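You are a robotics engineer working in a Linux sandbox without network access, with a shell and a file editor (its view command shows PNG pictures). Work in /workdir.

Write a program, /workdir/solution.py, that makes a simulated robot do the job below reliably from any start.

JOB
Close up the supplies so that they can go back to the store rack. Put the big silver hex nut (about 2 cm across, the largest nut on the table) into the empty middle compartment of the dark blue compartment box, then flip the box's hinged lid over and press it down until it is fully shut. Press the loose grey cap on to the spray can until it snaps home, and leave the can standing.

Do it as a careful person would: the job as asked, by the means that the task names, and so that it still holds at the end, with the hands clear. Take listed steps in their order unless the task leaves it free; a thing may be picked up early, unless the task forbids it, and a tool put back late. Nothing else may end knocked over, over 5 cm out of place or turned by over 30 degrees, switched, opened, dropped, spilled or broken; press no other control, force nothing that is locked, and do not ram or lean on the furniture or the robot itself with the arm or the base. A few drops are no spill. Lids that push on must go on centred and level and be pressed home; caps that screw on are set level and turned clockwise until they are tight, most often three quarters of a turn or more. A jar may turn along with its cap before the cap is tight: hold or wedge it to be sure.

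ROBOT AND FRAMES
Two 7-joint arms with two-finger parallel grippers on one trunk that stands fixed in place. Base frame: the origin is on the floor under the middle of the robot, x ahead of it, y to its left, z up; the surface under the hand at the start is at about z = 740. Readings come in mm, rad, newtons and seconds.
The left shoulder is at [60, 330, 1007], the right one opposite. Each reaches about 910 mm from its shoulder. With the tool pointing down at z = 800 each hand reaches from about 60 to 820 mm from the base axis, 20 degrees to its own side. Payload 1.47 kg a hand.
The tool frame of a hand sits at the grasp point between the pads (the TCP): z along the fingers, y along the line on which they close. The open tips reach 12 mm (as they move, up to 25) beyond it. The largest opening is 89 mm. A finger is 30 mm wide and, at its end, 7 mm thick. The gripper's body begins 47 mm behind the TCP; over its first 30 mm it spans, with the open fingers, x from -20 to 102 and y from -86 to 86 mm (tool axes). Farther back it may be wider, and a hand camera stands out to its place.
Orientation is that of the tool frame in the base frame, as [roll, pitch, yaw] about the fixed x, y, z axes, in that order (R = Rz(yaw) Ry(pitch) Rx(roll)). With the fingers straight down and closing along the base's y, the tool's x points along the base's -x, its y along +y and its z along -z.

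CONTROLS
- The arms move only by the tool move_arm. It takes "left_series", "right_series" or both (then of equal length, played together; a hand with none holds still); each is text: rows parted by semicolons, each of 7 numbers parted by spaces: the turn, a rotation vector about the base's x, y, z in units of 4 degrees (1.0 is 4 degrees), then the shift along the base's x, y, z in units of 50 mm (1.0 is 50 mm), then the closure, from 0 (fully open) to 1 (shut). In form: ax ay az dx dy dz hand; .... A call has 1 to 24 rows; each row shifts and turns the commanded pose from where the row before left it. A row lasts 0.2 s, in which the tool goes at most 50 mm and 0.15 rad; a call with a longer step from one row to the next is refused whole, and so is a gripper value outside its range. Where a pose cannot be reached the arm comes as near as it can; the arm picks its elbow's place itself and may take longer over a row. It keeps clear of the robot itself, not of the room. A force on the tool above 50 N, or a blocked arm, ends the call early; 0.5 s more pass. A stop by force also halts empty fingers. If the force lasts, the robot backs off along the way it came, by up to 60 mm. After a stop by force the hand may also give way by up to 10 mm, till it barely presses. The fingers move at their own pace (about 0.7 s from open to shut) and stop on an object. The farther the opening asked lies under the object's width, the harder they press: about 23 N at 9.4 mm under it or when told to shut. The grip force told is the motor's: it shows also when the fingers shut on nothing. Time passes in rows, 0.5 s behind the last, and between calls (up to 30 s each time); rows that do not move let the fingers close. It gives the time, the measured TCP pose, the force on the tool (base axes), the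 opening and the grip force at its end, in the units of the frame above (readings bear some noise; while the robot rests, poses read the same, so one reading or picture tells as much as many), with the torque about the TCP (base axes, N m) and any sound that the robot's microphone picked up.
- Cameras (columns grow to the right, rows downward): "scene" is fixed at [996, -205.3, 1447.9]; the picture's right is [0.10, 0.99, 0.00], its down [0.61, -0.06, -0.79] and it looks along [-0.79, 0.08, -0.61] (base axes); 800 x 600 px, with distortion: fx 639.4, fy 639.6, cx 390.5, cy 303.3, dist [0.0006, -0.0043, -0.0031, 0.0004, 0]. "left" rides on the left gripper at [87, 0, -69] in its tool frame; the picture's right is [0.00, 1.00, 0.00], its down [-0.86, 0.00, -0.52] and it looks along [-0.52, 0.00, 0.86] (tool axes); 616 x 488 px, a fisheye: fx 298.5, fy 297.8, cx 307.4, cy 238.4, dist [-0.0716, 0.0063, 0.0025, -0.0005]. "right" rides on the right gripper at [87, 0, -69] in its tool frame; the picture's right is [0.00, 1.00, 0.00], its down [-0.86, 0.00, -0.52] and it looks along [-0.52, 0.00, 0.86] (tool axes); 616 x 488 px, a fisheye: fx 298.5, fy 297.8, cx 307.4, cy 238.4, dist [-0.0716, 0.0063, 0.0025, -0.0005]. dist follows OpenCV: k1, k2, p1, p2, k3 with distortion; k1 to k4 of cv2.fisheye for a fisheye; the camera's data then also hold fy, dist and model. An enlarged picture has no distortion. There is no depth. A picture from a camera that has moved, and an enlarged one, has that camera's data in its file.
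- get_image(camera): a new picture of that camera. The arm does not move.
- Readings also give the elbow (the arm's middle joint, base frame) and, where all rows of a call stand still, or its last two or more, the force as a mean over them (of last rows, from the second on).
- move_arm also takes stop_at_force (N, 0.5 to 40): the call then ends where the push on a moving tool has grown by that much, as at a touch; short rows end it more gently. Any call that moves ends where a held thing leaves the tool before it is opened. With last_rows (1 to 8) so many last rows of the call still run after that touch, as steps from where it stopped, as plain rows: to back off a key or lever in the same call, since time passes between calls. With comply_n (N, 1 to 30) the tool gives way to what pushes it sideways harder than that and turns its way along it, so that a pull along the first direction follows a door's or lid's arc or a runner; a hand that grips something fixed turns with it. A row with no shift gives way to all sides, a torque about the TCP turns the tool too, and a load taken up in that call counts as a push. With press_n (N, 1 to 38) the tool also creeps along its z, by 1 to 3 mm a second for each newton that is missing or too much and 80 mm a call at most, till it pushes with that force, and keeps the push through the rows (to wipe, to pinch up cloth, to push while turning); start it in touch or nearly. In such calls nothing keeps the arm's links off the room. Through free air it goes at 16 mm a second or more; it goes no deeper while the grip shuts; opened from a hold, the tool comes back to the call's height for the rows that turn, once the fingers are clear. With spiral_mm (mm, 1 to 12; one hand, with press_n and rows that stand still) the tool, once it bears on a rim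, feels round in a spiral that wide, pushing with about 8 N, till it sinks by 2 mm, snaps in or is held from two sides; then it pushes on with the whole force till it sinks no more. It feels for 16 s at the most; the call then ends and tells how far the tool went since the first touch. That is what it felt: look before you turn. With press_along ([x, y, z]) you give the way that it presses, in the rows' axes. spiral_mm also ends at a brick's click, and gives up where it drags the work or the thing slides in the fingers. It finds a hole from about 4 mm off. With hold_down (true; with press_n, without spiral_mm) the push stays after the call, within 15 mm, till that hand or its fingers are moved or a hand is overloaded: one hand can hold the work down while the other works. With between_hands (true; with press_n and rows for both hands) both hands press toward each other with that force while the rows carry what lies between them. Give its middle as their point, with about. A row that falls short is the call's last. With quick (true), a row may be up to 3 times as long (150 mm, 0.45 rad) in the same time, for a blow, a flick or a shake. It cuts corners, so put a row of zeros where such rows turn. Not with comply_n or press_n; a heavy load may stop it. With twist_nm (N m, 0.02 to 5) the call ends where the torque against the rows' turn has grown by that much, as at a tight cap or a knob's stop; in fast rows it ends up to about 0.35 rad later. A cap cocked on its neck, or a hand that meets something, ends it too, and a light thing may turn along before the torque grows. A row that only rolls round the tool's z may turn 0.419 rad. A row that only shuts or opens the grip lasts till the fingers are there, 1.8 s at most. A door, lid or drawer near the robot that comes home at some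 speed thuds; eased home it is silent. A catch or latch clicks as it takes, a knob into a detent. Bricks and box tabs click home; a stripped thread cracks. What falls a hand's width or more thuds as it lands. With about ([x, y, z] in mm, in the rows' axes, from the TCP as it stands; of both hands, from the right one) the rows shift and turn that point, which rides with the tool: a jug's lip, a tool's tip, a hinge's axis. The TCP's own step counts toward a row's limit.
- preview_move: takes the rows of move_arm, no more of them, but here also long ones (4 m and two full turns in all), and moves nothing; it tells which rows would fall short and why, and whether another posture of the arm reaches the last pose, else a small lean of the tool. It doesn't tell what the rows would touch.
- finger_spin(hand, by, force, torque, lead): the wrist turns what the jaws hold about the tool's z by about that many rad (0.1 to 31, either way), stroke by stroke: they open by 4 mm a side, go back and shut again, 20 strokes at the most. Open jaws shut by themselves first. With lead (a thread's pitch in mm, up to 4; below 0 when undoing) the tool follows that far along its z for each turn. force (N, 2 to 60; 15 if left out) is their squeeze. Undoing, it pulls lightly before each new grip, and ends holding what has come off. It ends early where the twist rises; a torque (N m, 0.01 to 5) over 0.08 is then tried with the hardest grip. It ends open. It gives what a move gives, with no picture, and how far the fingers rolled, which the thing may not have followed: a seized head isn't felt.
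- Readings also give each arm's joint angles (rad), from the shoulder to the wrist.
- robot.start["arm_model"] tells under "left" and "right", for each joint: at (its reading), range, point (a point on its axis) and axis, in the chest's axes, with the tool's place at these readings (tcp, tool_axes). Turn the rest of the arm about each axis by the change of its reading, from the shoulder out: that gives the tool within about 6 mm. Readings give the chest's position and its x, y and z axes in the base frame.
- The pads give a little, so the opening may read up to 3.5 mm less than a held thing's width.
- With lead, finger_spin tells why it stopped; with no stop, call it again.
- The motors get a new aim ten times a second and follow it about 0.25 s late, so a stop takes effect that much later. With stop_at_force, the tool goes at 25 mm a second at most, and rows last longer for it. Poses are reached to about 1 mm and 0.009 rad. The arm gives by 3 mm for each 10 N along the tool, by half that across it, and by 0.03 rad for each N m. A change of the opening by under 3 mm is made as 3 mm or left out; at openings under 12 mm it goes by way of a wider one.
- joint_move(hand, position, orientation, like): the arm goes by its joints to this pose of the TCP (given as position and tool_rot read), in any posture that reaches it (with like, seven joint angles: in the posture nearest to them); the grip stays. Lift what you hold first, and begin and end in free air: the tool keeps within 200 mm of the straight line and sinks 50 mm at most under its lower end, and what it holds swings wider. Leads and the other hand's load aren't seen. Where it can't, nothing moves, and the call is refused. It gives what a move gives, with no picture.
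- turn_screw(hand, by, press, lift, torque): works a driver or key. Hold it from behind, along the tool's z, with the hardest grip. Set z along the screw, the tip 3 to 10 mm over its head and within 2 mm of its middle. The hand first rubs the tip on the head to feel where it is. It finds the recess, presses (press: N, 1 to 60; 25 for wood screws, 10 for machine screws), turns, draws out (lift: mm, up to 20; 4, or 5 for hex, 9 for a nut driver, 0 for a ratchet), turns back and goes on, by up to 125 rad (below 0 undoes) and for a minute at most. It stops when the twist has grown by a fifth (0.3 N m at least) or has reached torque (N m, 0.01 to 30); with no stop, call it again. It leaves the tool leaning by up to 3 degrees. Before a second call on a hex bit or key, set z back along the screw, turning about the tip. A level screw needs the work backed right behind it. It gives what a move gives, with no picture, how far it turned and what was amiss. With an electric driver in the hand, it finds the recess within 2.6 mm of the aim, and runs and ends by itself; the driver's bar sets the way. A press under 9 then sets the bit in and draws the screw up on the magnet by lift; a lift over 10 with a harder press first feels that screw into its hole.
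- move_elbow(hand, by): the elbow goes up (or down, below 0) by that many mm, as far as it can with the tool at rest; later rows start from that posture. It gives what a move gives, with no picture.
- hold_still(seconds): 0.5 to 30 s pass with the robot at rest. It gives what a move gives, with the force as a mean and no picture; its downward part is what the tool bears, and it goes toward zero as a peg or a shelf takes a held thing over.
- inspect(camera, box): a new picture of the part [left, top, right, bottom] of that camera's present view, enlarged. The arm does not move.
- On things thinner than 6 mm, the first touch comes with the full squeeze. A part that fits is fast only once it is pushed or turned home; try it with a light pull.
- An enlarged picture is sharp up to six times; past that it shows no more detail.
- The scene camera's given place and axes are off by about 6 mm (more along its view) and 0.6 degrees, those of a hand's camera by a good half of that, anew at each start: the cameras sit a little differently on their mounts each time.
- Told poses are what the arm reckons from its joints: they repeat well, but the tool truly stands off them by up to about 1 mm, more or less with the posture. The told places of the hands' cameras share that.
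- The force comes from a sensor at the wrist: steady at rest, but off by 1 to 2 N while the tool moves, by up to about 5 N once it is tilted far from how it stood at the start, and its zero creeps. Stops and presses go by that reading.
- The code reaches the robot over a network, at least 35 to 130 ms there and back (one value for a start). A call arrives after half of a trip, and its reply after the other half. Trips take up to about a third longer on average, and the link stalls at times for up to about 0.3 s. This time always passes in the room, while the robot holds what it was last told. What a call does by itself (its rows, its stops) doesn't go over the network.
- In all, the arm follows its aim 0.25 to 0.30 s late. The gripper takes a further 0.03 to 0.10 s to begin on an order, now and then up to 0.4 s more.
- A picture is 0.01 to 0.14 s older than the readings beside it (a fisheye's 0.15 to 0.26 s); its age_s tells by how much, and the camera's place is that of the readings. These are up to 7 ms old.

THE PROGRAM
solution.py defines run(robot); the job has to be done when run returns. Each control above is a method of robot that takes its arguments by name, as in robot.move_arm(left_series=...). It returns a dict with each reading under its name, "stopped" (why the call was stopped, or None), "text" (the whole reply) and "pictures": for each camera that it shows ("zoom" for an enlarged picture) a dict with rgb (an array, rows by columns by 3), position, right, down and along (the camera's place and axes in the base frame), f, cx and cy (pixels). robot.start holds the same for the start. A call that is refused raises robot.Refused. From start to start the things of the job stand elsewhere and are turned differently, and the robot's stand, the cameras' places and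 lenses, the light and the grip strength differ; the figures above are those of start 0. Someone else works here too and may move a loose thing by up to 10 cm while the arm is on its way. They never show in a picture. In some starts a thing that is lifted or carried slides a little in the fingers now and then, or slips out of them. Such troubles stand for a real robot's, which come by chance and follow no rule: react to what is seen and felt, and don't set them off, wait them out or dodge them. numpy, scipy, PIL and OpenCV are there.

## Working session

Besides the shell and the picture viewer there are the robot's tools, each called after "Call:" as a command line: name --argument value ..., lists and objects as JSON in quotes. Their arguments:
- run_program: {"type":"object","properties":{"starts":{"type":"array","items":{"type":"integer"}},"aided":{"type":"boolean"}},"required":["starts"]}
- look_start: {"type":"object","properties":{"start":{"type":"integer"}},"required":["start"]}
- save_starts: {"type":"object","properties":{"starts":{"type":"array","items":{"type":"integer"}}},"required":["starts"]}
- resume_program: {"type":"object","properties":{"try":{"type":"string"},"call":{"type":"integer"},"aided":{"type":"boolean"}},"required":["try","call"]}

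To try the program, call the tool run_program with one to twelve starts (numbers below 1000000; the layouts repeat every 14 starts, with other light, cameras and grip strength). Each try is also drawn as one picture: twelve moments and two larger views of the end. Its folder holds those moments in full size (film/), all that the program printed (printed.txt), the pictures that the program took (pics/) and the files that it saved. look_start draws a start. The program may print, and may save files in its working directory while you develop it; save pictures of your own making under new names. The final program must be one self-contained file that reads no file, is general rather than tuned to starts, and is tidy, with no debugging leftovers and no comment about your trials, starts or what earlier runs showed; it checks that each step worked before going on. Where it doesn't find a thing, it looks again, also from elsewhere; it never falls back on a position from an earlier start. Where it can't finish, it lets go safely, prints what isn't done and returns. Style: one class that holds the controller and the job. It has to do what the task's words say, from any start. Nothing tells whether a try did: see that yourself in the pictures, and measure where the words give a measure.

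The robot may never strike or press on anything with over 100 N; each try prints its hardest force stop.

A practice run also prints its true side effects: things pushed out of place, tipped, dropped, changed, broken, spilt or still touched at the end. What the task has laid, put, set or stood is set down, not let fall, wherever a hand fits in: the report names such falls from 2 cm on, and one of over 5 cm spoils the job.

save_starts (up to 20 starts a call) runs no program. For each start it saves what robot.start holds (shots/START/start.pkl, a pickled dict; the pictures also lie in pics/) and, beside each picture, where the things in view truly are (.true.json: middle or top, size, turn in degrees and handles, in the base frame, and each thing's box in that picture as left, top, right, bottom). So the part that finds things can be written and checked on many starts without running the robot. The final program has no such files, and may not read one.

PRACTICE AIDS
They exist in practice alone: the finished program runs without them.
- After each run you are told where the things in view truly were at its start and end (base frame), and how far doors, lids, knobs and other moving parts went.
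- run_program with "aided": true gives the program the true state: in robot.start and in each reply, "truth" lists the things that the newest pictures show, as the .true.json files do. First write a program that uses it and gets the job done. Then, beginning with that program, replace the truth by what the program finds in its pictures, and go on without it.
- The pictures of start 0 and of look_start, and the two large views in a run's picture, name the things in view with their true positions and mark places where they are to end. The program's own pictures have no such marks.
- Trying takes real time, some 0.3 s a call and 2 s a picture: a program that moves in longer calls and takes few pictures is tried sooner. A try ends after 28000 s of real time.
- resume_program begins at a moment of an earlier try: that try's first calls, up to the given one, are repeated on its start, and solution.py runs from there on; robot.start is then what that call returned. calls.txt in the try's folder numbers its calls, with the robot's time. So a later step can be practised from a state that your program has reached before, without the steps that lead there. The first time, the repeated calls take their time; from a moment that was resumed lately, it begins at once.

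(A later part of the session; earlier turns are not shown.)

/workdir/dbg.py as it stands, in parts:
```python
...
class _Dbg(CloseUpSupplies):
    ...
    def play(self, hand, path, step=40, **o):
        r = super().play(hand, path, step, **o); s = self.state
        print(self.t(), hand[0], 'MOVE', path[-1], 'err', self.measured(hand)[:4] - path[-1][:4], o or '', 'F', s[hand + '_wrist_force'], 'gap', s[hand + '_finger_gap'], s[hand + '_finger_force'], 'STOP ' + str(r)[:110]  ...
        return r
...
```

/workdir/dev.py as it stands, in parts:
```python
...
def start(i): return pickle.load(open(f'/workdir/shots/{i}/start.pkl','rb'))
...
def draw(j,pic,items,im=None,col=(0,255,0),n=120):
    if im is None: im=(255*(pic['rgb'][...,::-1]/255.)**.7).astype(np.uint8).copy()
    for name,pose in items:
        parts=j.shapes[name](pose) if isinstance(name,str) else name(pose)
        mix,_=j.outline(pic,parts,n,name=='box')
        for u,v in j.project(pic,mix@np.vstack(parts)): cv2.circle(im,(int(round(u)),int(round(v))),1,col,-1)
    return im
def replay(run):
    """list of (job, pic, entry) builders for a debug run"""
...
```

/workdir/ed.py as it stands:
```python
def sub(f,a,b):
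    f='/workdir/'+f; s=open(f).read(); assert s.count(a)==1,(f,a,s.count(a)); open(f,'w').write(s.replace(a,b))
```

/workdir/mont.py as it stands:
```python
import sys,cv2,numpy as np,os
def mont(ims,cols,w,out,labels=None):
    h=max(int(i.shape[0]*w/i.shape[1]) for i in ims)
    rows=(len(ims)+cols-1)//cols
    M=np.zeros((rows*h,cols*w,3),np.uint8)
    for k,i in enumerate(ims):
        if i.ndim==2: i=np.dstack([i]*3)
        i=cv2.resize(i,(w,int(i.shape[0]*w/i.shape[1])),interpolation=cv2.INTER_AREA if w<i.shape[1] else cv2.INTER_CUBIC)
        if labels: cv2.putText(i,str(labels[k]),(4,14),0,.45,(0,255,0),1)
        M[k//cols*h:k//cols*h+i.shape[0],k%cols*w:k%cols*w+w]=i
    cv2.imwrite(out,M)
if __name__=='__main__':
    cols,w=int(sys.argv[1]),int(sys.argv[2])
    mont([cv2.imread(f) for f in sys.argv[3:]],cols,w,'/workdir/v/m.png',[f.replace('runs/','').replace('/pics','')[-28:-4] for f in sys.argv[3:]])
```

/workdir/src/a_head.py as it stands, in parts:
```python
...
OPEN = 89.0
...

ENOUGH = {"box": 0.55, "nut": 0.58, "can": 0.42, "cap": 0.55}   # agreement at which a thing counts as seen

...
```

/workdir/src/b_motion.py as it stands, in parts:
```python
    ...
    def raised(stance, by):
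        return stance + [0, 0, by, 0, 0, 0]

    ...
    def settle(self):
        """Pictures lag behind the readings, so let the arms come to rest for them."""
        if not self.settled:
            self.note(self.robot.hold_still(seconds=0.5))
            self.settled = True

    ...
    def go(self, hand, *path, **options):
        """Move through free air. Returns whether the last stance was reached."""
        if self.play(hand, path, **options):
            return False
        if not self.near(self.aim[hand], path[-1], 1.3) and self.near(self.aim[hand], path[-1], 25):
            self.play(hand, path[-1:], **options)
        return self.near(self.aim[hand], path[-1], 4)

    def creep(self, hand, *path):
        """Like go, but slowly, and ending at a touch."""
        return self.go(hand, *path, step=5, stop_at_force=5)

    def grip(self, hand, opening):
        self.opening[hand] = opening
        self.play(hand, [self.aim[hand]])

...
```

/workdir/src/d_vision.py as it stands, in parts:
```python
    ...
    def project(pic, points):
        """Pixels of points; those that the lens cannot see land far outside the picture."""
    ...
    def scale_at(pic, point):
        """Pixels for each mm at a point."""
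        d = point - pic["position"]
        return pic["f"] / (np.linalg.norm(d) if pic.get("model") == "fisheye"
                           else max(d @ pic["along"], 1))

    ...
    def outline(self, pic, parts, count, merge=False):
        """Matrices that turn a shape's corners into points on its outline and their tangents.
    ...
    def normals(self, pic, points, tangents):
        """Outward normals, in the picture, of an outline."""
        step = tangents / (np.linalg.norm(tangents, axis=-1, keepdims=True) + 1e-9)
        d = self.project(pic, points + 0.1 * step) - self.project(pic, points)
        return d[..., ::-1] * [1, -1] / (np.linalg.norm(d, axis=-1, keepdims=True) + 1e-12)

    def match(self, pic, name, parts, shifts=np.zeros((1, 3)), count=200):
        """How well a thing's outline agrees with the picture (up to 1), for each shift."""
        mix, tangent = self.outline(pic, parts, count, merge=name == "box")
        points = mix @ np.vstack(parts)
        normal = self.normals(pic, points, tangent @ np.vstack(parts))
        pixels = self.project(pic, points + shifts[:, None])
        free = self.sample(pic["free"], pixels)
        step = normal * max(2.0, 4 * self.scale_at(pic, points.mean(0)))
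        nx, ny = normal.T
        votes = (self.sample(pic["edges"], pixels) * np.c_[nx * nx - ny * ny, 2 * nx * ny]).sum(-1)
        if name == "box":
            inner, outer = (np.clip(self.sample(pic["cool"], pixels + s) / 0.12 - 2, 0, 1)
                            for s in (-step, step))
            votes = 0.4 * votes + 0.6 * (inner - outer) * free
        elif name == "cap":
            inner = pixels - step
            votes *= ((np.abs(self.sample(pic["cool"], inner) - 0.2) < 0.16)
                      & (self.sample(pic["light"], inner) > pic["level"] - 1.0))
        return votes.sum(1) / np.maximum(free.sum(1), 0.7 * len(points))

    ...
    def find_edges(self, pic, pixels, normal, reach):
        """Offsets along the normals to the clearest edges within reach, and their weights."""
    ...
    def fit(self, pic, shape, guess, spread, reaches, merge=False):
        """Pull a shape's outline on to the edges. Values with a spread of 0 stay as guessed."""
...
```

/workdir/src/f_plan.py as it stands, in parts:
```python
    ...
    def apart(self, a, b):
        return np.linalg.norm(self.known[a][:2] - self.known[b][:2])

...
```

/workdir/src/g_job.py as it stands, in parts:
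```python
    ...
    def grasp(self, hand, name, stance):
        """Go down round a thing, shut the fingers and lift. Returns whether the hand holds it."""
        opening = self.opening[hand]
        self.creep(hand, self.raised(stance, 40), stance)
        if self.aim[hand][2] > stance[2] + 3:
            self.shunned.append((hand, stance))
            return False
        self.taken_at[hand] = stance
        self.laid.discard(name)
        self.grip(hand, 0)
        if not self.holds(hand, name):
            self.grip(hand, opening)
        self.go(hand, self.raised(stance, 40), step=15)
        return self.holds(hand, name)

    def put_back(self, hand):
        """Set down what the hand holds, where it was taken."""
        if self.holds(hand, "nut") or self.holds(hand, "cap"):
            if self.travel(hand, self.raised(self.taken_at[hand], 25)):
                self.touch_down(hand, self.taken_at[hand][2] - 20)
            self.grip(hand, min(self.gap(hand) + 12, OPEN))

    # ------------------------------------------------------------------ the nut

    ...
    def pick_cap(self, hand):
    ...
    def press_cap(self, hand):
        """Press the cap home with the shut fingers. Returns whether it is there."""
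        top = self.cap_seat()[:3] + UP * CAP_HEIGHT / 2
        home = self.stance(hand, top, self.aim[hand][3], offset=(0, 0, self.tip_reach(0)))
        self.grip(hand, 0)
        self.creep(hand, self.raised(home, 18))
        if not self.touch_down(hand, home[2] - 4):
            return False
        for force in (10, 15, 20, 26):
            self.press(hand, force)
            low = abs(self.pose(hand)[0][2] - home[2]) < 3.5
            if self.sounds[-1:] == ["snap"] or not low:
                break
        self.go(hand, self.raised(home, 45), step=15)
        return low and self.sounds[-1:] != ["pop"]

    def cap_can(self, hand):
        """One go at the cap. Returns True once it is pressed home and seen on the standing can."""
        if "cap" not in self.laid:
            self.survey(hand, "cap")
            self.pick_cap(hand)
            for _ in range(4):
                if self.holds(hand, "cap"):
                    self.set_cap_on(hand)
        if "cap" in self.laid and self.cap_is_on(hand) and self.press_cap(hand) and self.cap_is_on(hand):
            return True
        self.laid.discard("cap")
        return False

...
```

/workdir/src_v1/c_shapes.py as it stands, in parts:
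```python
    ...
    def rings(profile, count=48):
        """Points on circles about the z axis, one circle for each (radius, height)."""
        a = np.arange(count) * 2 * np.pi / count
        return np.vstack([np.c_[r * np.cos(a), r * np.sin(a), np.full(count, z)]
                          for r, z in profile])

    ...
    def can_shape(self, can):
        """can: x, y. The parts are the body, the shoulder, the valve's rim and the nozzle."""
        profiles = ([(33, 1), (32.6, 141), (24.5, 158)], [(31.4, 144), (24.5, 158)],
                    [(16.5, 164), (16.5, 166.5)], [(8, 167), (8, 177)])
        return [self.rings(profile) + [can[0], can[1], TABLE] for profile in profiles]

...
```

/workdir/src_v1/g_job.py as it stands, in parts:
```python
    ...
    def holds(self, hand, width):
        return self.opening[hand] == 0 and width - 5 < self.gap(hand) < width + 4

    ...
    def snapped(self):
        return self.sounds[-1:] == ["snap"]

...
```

```bash
cd /workdir; for s in 7 2; do awk '/>> set_cap_on/,0' runs/011_start$s/printed.txt | sed 's/  */ /g; s/STOP stopped.*/STOP/; s/TRUE//' | cut -c1-170 | head -n -3 | tail -n 22; echo; done; grep -h -A1 'LOC.*nut' runs/011_*/printed.txt | grep -o 'LOC.*nut.*748.*'
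```

```text
146.5 l MOVE [ 439.87 133.15 1005. -2.27 0. 0. ] err [ 0.43 -0.15 0.3 -0. ] F [-0.3, -0.5, 0.0] gap 65.6 22.2 
147.6 LOC 64 left can r 20 [395.99 79.59] score 0.70 sz -0.002  (396.0, 80.0, 829.0, 3.02, 0)
INHAND [-1. -0. 16.8] tilt 0.005 (array([ 0.04, -0.11, 16.3 ]), 0)
149.8 l MOVE [395.4 78.89 973.31 -2.27 -0. 0. ] err [-0.5 0.11 0.19 -0.01] F [-0.4, -0.4, -0.3] gap 65.6 22.8 
INHAND [-0.5 -0. 16.94] tilt 0.006 (array([-0.02, 0.42, 16.2 ]), 0)
150.9 LOC 67 left can r 12 [397.07 80.45] score 0.46 sz 0.003  (396.0, 80.0, 829.0, 3.02, 0)
155.0 l MOVE [395.4 78.89 915.45 -2.27 -0. 0. ] err [ 0.2 0.61 14.65 -0. ] {'stop_at_force': 3} F [-0.1, -0.2, 0.5] gap 65.6 23.1 STOP
156.8 l MOVE [395.6 79.5 930.1 -2.27 -0. -0. ] err [ 0.2 -0.2 -0.1 -0. ] {'press_n': 4} F [-0.5, 0.7, 3.7] gap 65.6 22.7 
HEARD snap
158.7 l MOVE [395.6 79.5 930.1 -2.27 -0. -0. ] err [-0.3 -1.2 -1.8 0. ] F [-0.1, -0.4, 0.3] gap 89.0 0.1 
160.1 l MOVE [395.3 78.3 998.3 -2.27 -0.01 -0. ] err [-0.1 0.4 0. 0. ] F [-0.2, -0.6, 0.1] gap 89.0 0.0 
161.2 LOC 68 left cap r 20 [396.68 79.85 912.5 0. 0. ] score 0.76 sz 0.001  (396.0, 79.0, 914.0, -1.57, 0)
161.2 >> press_cap left
162.7 l MOVE [395.3 78.3 998.3 -2.27 -0.01 -0. ] err [ 0. 0.3 -0.3 0. ] F [-0.1, -0.5, 0.3] gap 0.0 18.3 
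164.1 l MOVE [397.07 80.45 980.26 -2.27 0. 0. ] err [-0.17 0.25 -0.76 -0. ] {'stop_at_force': 5} F [0.1, -0.5, 0.4] gap 0.0 18.9 
166.2 l MOVE [397.07 80.45 958.26 -2.27 0. 0. ] err [ 0.13 -0.05 5.94 0. ] {'stop_at_force': 3} F [-0.2, 0.0, 0.8] gap 0.0 17.0 STOP
168.0 l MOVE [397.2 80.4 964.2 -2.27 -0. 0. ] err [ 0.9 -0.8 -0.2 -0. ] {'press_n': 10} F [-1.5, 1.1, 10.0] gap 0.0 16.7 
169.2 l MOVE [ 397.07 80.45 1007.26 -2.27 0. 0. ] err [-0.07 -0.05 -6.36 -0. ] F [-0.3, -0.3, 0.3] gap 0.0 18.6 
170.1 l MOVE [ 397.07 80.45 1007.26 -2.27 0. 0. ] err [-0.07 -0.35 0.24 -0. ] F [-0.2, -0.2, 0.2] gap 0.0 19.1 
170.1 << press_cap True
171.1 LOC 69 left cap r 20 [396.49 79.6 912.5 0. 0. ] score 0.75 sz 0.000  (396.0, 79.0, 914.0, -1.57, 0)
171.1 << cap_can True

INHAND [ 0.36 0. 16.14] tilt 0.014 (array([ 1.5 , 0.29, 15.32]), 1)
151.5 LOC 45 left can r 12 [306.56 152.99] score 0.43 sz -0.008  (306.0, 152.0, 829.0, -2.09, 0)
155.7 l MOVE [306.56 153.06 914.64 -2.27 -0.01 0.01] err [ 0.64 -0.16 15.06 -0.01] {'stop_at_force': 3} F [0.0, -0.1, 0.3] gap 64.7 28.1 STOP
157.5 l MOVE [307.2 152.9 929.7 -2.27 -0.01 0.01] err [-0.2 -0.1 -0.3 -0. ] {'press_n': 4} F [0.2, 0.2, 3.6] gap 64.7 27.8 
159.0 l MOVE [307.2 152.9 929.7 -2.27 -0.01 0.01] err [-0.3 -0.1 -0.2 0. ] F [0.2, 0.1, -0.2] gap 88.9 0.0 
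160.4 l MOVE [307.2 152.9 999.7 -2.27 -0.01 0.01] err [-1.1 0.6 -1.3 -0. ] F [0.1, 0.0, -0.2] gap 88.9 0.1 
161.2 l MOVE [307.2 152.9 999.7 -2.27 -0.01 0.01] err [ 0.2 -0.5 -0.8 0. ] F [0.3, -0.1, 0.2] gap 88.9 0.0 
162.3 LOC 46 left cap r 20 [306.52 153.19 912.5 0. 0. ] score 0.82 sz 0.000  (306.0, 152.0, 914.0, -2.09, 0)
162.3 >> press_cap left
163.9 l MOVE [307.2 152.9 999.7 -2.27 -0.01 0.01] err [ 0.3 -0.7 -0.8 0. ] F [-0.1, 0.0, -0.3] gap 0.0 19.5 
165.4 l MOVE [306.56 152.99 980.26 -2.27 0. 0. ] err [ 0.24 -0.99 -1.26 -0. ] {'stop_at_force': 5} F [-0.1, 0.1, -0.3] gap 0.0 19.5 
166.2 l MOVE [306.56 152.99 980.26 -2.27 0. 0. ] err [-0.06 0.81 -0.26 0. ] {'stop_at_force': 5} F [-0.1, -0.1, -0.1] gap 0.0 19.6 
168.4 l MOVE [306.56 152.99 958.26 -2.27 0. 0. ] err [ 0.24 0.01 5.74 -0. ] {'stop_at_force': 3} F [-0.3, 0.2, 0.5] gap 0.0 22.1 STOP
170.2 l MOVE [306.8 153. 964. -2.27 -0. -0. ] err [ 0.8 -0.7 -0.7 -0. ] {'press_n': 10} F [-1.4, 0.8, 9.8] gap 0.0 21.9 
HEARD snap
172.1 l MOVE [306.8 153. 964. -2.27 -0. -0. ] err [ 1.6 -0.6 -1.2 -0. ] {'press_n': 15} F [-2.5, 2.1, 15.4] gap 0.0 22.1 
173.3 l MOVE [ 306.56 152.99 1007.26 -2.27 0. 0. ] err [-2.06 0.81 -8.96 0. ] F [-0.2, 0.4, 0.0] gap 0.0 18.9 
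174.2 l MOVE [ 306.56 152.99 1007.26 -2.27 0. 0. ] err [ 0.44 0.31 0.54 -0. ] F [-0.1, 0.2, -0.3] gap 0.0 19.4 
174.2 << press_cap True
175.3 LOC 47 left cap r 20 [306.52 152.99 912.5 0. 0. ] score 0.75 sz -0.003  (306.0, 152.0, 913.0, -2.09, 0)
175.3 << cap_can True
178.0 l MOVE [ 300. 440. 1100. -1.22 0. 0. ] err [0.3 0.6 0.6 0.01] F [-0.2, 0.2, -0.2] gap 0.0 19.6 

LOC 21 left nut r 20 [ 254.77 -215.41  744.      0.23] score 0.87 sz -0.007 TRUE (254.0, -216.0, 748.0, 0.23, 0)
LOC 28 right nut r 20 [ 331.71 -333.15  744.      0.22] score 0.91 sz 0.004 TRUE (331.0, -335.0, 748.0, 0.21, 0)
LOC 25 right nut r 20 [336.74 -66.68 744.     0.22] score 0.94 sz 0.001 TRUE (336.0, -67.0, 748.0, 0.23, 0)
```

```bash
cd /workdir; tail -22 runs/011_start7/calls.txt | cut -c1-110; cat > solution.py <<'EOF'
def run(robot):
    def m(rows,**k):
        r=robot.move_arm(left_series=';'.join('0 0 0 0 0 %f %f'%(z/50,g) for z,g in rows),**k)
        print(k,r['left_position'],r['left_wrist_force'],r['left_finger_gap'],r.get('heard'),(r['stopped'] or '')[:20]); return r
    def t():
        r=robot.get_image(camera='left'); print([(x['name'],x['centre'],x['tilt']) for x in r['truth'] if x['name'] in('lid','spray can')])
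    print(robot.start['left_position'],robot.start.get('heard')); t()
    m([(-3,1)]*20,stop_at_force=3)
    for f in (5,10,15,20,26,10,5): m([(0,1)]*6,press_n=f); t()
    m([(5,1)]*4); m([(0,0)]); r=m([(0,0)]*2)
    d=r['left_position'][2]-929
    m([(-d/12,0)]*12); m([(0,1)]); m([(0,1)]*3); t()
    m([(1,1)]*8+[(0,1)]*3); t()
EOF
```

```text
137 147.6 s hold_still
138 147.6 s inspect
139 147.8 s inspect
140 149.8 s move_arm
141 150.9 s hold_still
142 150.9 s inspect
143 151.4 s inspect
144 155.0 s move_arm
145 156.8 s move_arm
146 158.7 s move_arm
147 160.1 s move_arm
148 161.2 s hold_still
149 161.2 s inspect
150 162.7 s move_arm
151 164.1 s move_arm
152 166.2 s move_arm
153 168.0 s move_arm
154 169.2 s move_arm
155 170.1 s move_arm
156 171.1 s hold_still
157 171.2 s inspect
158 174.1 s move_arm
```

Call:
resume_program --try "011_start7" --call 151 --aided true

```text
start 7: the program ran to its end; ended at 192 s after 25 calls; force stops 0; side effects: spray paint/cap is still touched; picture: runs/012_start7/film.png
truly, at the start (base frame, mm): nut middle [256.0, -60.0, 744.0], turned -57.0 degrees; parts organiser top [346.0, -70.0, 743.0], turned 124.0 degrees; organiser lid middle [388.0, -42.0, 818.0], turned to 91.8 degrees (shut 0.0, open 92.0); spray can middle [396.0, 80.0, 829.0], turned 173.0 degrees; terminal block middle [401.0, -106.0, 748.0], turned 94.0 degrees; terminal block middle [376.0, -118.0, 750.0], turned 133.0 degrees; terminal block middle [350.0, -140.0, 750.0], turned 148.0 degrees; terminal block middle [356.0, -118.0, 750.0], turned 121.0 degrees; terminal block middle [372.0, -96.0, 748.0], turned 123.0 degrees; parts organiser middle [346.0, -70.0, 753.0], turned 124.0 degrees; glue gun trigger middle [568.0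, -218.0, 755.0], slid to -0.0 (shut 0.0, open 8.0); cordless glue gun middle [564.0, -219.0, 754.0], turned -129.0 degrees; hook-and-loop roll middle [574.0, -140.0, 747.0], turned -90.0 degrees; terminal block middle [322.0, -35.0, 750.0], turned 103.0 degrees; terminal block middle [348.0, -11.0, 750.0], turned 115.0 degrees; terminal block middle [296.0, -51.0, 750.0], turned 134.0 degrees
truly, at the end (base frame, mm): parts organiser top [348.0, -69.0, 743.0], turned 124.0 degrees; organiser lid middle [347.0, -70.0, 768.0], turned to -0.0 degrees (shut 0.0, open 92.0); spray can middle [396.0, 80.0, 837.0], turned 173.0 degrees; lid middle [396.0, 79.0, 922.0], turned -90.0 degrees; parts organiser middle [348.0, -69.0, 753.0], turned 124.0 degrees; machine screw middle [628.0, 85.0, 744.0], turned -78.0 degrees; machine screw middle [631.0, 123.0, 744.0], turned 158.0 degrees; machine screw middle [635.0, 57.0, 744.0], turned 138.0 degrees; machine screw middle [643.0, 112.0, 744.0], turned 24.0 degrees; machine screw middle [639.0, 24.0, 744.0], turned 19.0 degrees; machine screw middle [641.0, 10.0, 744.0], turned 20.0 degrees; machine screw middle [652.0, 52.0, 744.0], turned -43.0 degrees; machine screw middle [651.0, 38.0, 744.0], turned -37.0 degrees; machine screw middle [653.0, 94.0, 744.0], turned 122.0 degrees; machine screw middle [655.0, 63.0, 744.0], turned -58.0 degrees; screw tray middle [668.0, 63.0, 747.0], turned -88.0 degrees
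truly, parts that move: organiser lid turns from 0 (shut) to 92 (open) degrees: 91.8 at the start, -0 to 91.8 on the way, -0 at the end; glue gun trigger slides from 0 (shut) to 8 (open) mm: -0 at the start, -0 to -0 on the way, -0 at the end; rotary tool switch slides from 0 (shut) to 8 (open) mm: 0 at the start, 0 to 0 on the way, 0 at the end; sanding drum turns from 0 (shut) to 360 (open) degrees: 0 at the start, 0 to 0 on the way, 0 at the end
[397.1, 80.7, 979.4] None
[('spray can', [396.0, 80.0, 829.0], 0), ('lid', [396.0, 79.0, 914.0], 0)]
{'stop_at_force': 3} [397.3, 80.6, 964.1] [0.0, -0.2, 0.8] 0.0 None stopped in row 7 (le
{'press_n': 5} [397.3, 80.4, 964.0] [0.3, 0.9, 4.1] 0.0 None 
[('spray can', [396.0, 80.0, 829.0], 0), ('lid', [396.0, 79.0, 914.0], 0)]
{'press_n': 10} [398.0, 79.9, 963.9] [-1.4, 1.4, 10.1] 0.0 None 
[('spray can', [396.0, 80.0, 829.0], 0), ('lid', [397.0, 79.0, 914.0], 0)]
{'press_n': 15} [399.1, 79.4, 964.0] [-2.0, 1.6, 15.0] 0.0 None 
[('spray can', [397.0, 79.0, 830.0], 1), ('lid', [397.0, 78.0, 914.0], 1)]
{'press_n': 20} [399.8, 78.5, 964.0] [-2.5, 2.4, 21.1] 0.0 None 
[('spray can', [397.0, 79.0, 830.0], 1), ('lid', [398.0, 78.0, 914.0], 1)]
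{'press_n': 26} [399.8, 78.4, 963.9] [-2.9, 2.9, 25.9] 0.0 None 
[('spray can', [397.0, 79.0, 830.0], 1), ('lid', [398.0, 77.0, 914.0], 1)]
{'press_n': 10} [398.4, 79.9, 963.8] [-1.5, 1.0, 10.0] 0.0 None 
[('spray can', [396.0, 80.0, 829.0], 0), ('lid', [396.0, 79.0, 914.0], 0)]
{'press_n': 5} [397.9, 80.2, 963.9] [1.1, -0.6, 3.5] 0.0 None 
[('spray can', [396.0, 80.0, 829.0], 0), ('lid', [396.0, 79.0, 914.0], 0)]
{} [397.4, 80.5, 981.5] [0.2, -0.1, 0.1] 0.0 None 
{} [397.1, 80.4, 981.3] [-0.1, -0.2, 0.4] 89.0 None 
{} [397.2, 80.4, 981.3] [-0.2, 0.0, 0.4] 89.0 None 
{} [396.9, 80.4, 928.6] [-0.1, 0.0, 0.4] 89.0 None 
{} [397.2, 80.1, 929.0] [-0.1, -0.2, 0.7] 65.6 None 
{} [397.2, 80.1, 929.0] [-0.2, -0.1, 0.5] 65.6 None 
[('spray can', [396.0, 80.0, 829.0], 0), ('lid', [396.0, 79.0, 914.0], 0)]
{} [397.4, 80.4, 936.5] [-0.2, -0.3, -3.8] 65.6 None 
[('spray can', [396.0, 80.0, 837.0], 0), ('lid', [396.0, 79.0, 922.0], 0)]
```

```bash
cd /workdir; cat > t.py <<'EOF'
from dev import *
np.set_printoptions(precision=1,suppress=True,linewidth=220)
views=[]
for r in ('011_start2','011_start7','011_start12','010_start0','010_start3','010_start5','010_start4'):
    log,get=replay(r); seen=set()
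    for n,e in enumerate(log):
        for name,guess,rad,pose,sc in e['calls']:
            key=(e['camera'],tuple(np.round(np.array(e['raw']['position'])/60)))
            if name=='can' and sc>.4 and key not in seen and len(seen)<5:
                seen.add(key); j,pic,_=get(n); views.append([j,pic,np.r_[pose,0,0],r,n])
print(len(views))
#            r0   z0   r1   z1   r2   z2   r3   z3  r4  z4   rr    zr0  zr1  rn  zn0 zn1  rn1
P=np.array([32.6, 2, 32.6,141, 31.4,144, 28.5,152,24.5,158,16.5,164,166.5,8,167,177,7.5])
def shp(j,P,v):
    dome=[(P[4],P[5]),(P[6],P[7]),(P[8],P[9])]
    pr=([(P[0],P[1]),(P[2],P[3])]+dome,dome,[(P[10],P[11]),(P[10],P[12])],[(P[13],P[14]),(P[16],P[15])])
    return [j.rings(p)*[1+v[2],1+v[2],1+v[3]]+[v[0],v[1],740] for p in pr]
for reach in (1.5,1.2,.9,.7,.5,.5):
    data=[]
    for V in views:
        j,pic,v=V[:3]
        v=V[2]=j.fit(pic,lambda v:shp(j,P,v),v*[1,1,0,0],[3,3,.005,.005],(1.2,reach))
        parts=shp(j,P,v); c=np.vstack(parts); mix,tan=j.outline(pic,parts,400); s=j.scale_at(pic,c.mean(0))
        px=j.project(pic,mix@c); nr=j.normals(pic,mix@c,tan@c); off,w=j.find_edges(pic,px,nr,max(2,reach*s))
        data.append((j,pic,v,mix,px,nr,off,w,s))
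    P0=P.copy()
    def res(P): return np.concatenate([w*(((j.project(pic,mix@np.vstack(shp(j,P,v)))-px)*nr).sum(1)-off)/s/.25 for j,pic,v,mix,px,nr,off,w,s in data]+[(P-P0)*1.5])
    P=least_squares(res,P,loss='cauchy',max_nfev=10).x
    print(P)
sc=np.array([j.match(pic,'can',shp(j,P,v))[0] for j,pic,v,*_ in views]); print((100*sc).round())
o=np.argsort(sc); o=list(o[[0,2,5,9,14,20]])
mont([draw(views[k][0],views[k][1],[(lambda v:shp(j,P,v),views[k][2])],n=300) for k in o],3,560,'v/m.png',['%s %d %.2f'%(*views[k][3:],sc[k]) for k in o])
EOF
python3 t.py
```

```text
34
[ 32.6   2.   32.4 141.1  31.5 144.2  29.1 150.6  24.7 157.9  16.4 163.6 166.1   8.3 166.6 176.6   7.9]
[ 32.6   2.   32.3 141.   31.6 144.3  30.3 148.1  24.8 157.9  16.4 162.9 165.9   8.3 166.3 176.5   7.9]
[ 32.6   1.9  32.3 140.3  31.6 144.3  31.1 146.3  24.8 158.   16.5 162.8 165.8   8.3 166.1 176.5   7.9]
[ 32.5   1.9  32.3 138.9  31.6 144.3  31.1 146.4  24.7 158.   16.5 162.8 165.8   8.3 166.1 176.5   7.9]
[ 32.5   1.9  32.4 137.1  31.6 144.2  31.1 146.4  24.7 158.   16.5 162.8 165.7   8.3 166.  176.5   8. ]
[ 32.5   1.9  32.4 135.4  31.6 144.2  31.1 146.4  24.7 158.   16.5 162.8 165.7   8.3 166.  176.4   8. ]
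[81. 47. 83. 41. 75. 73. 60. 79. 85. 81. 62. 74. 85. 48. 90. 65. 81. 90. 52. 58. 66. 79. 68. 46. 75. 59. 70. 86. 49. 70. 77. 62. 79. 46.]
```

View /workdir/v/m.png

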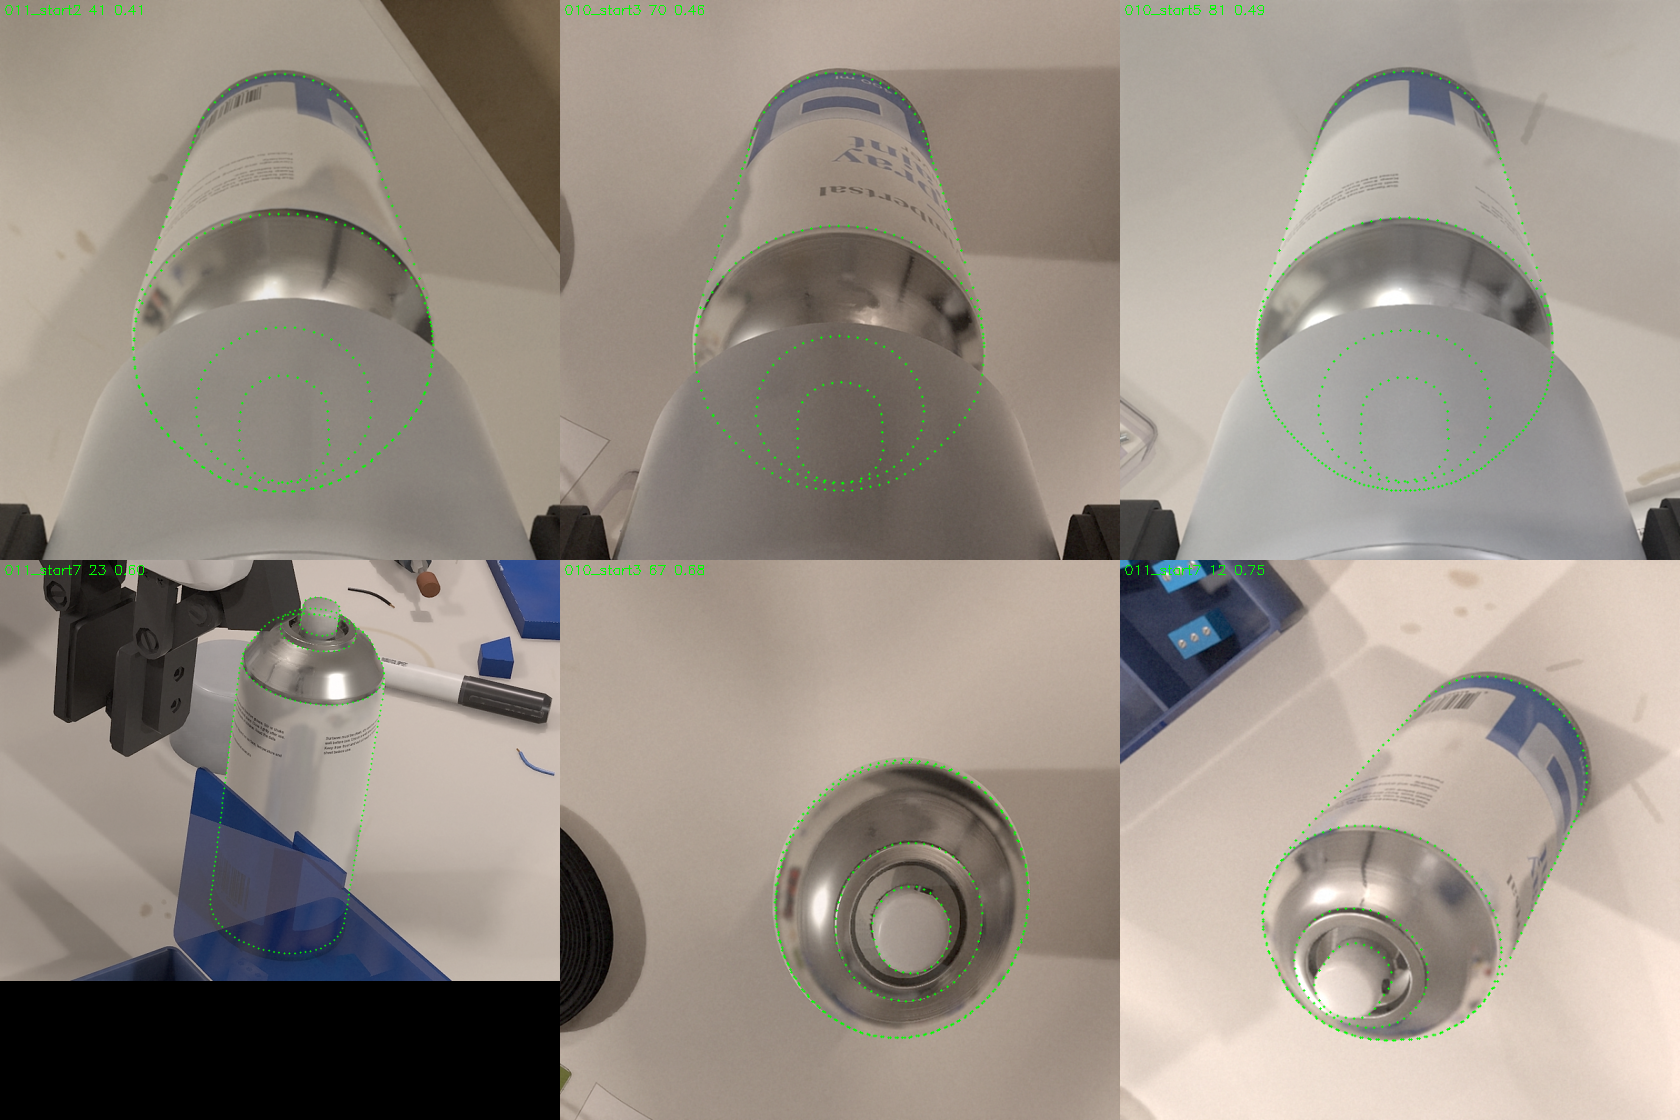

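```bash
cd /workdir; python3 - <<'EOF'
from ed import sub
sub('src/c_shapes.py','''        profiles = ([(33, 1), (32.6, 141), (24.5, 158)], [(31.4, 144), (24.5, 158)],
                    [(16.5, 164), (16.5, 166.5)], [(8, 167), (8, 177)])
''','''        dome = [(31.6, 144), (31.1, 146.4), (24.7, 158)]
        profiles = ([(32.8, 1), (32.4, 137)] + dome, dome, [(16.5, 162.8), (16.5, 165.7)], [(8.3, 166), (8, 176.4)])
''')
sub('src/d_vision.py','0.7 * len(points)','0.5 * len(points)')
sub('src/a_head.py','"can": 0.42','"can": 0.45')
sub('src/g_job.py','''        self.go(hand, self.raised(stance, 40), step=15)
        return self.holds(hand, name)
''','''        return self.holds(hand, name)

    def weigh(self, hand):
        """Lift the held thing a little. Returns its weight in N."""
        self.settle()
        before = self.state[hand + "_wrist_force"][2]
        self.play(hand, [self.raised(self.aim[hand], 6)], step=1.5)
        self.settle()
        return before - self.state[hand + "_wrist_force"][2]
''')
sub('src/g_job.py','Go down round a thing, shut the fingers and lift. Returns','Go down round a thing and shut the fingers. Returns')
sub('src/g_job.py','''            self.pick_cap(hand)
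            for _ in range(4):''','''            self.pick_cap(hand)
            if self.holds(hand, "cap") and self.apart("cap", "can") < 15 and self.weigh(hand) > 2:
                # The can comes along, so the cap is fast on it.
                self.creep(hand, self.taken_at[hand])
                self.grip(hand, OPEN)
                return True
            for _ in range(4):''')
sub('src/g_job.py','''            low = abs(self.pose(hand)[0][2] - home[2]) < 3.5
            if self.sounds[-1:] == ["snap"] or not low:
                break
        self.go(hand, self.raised(home, 45), step=15)
        return low and self.sounds[-1:] != ["pop"]
''','''            if self.sounds[-1:] == ["snap"] or self.pose(hand)[0][2] > home[2] + 5:
                break
        self.go(hand, self.raised(home, 45), step=15)
        return self.sounds[-1:] == ["snap"]
''')
sub('src/g_job.py','Returns whether it is there.','Returns whether it snapped.')
EOF
./build.sh dbg.py
```

```text
(no output)
```

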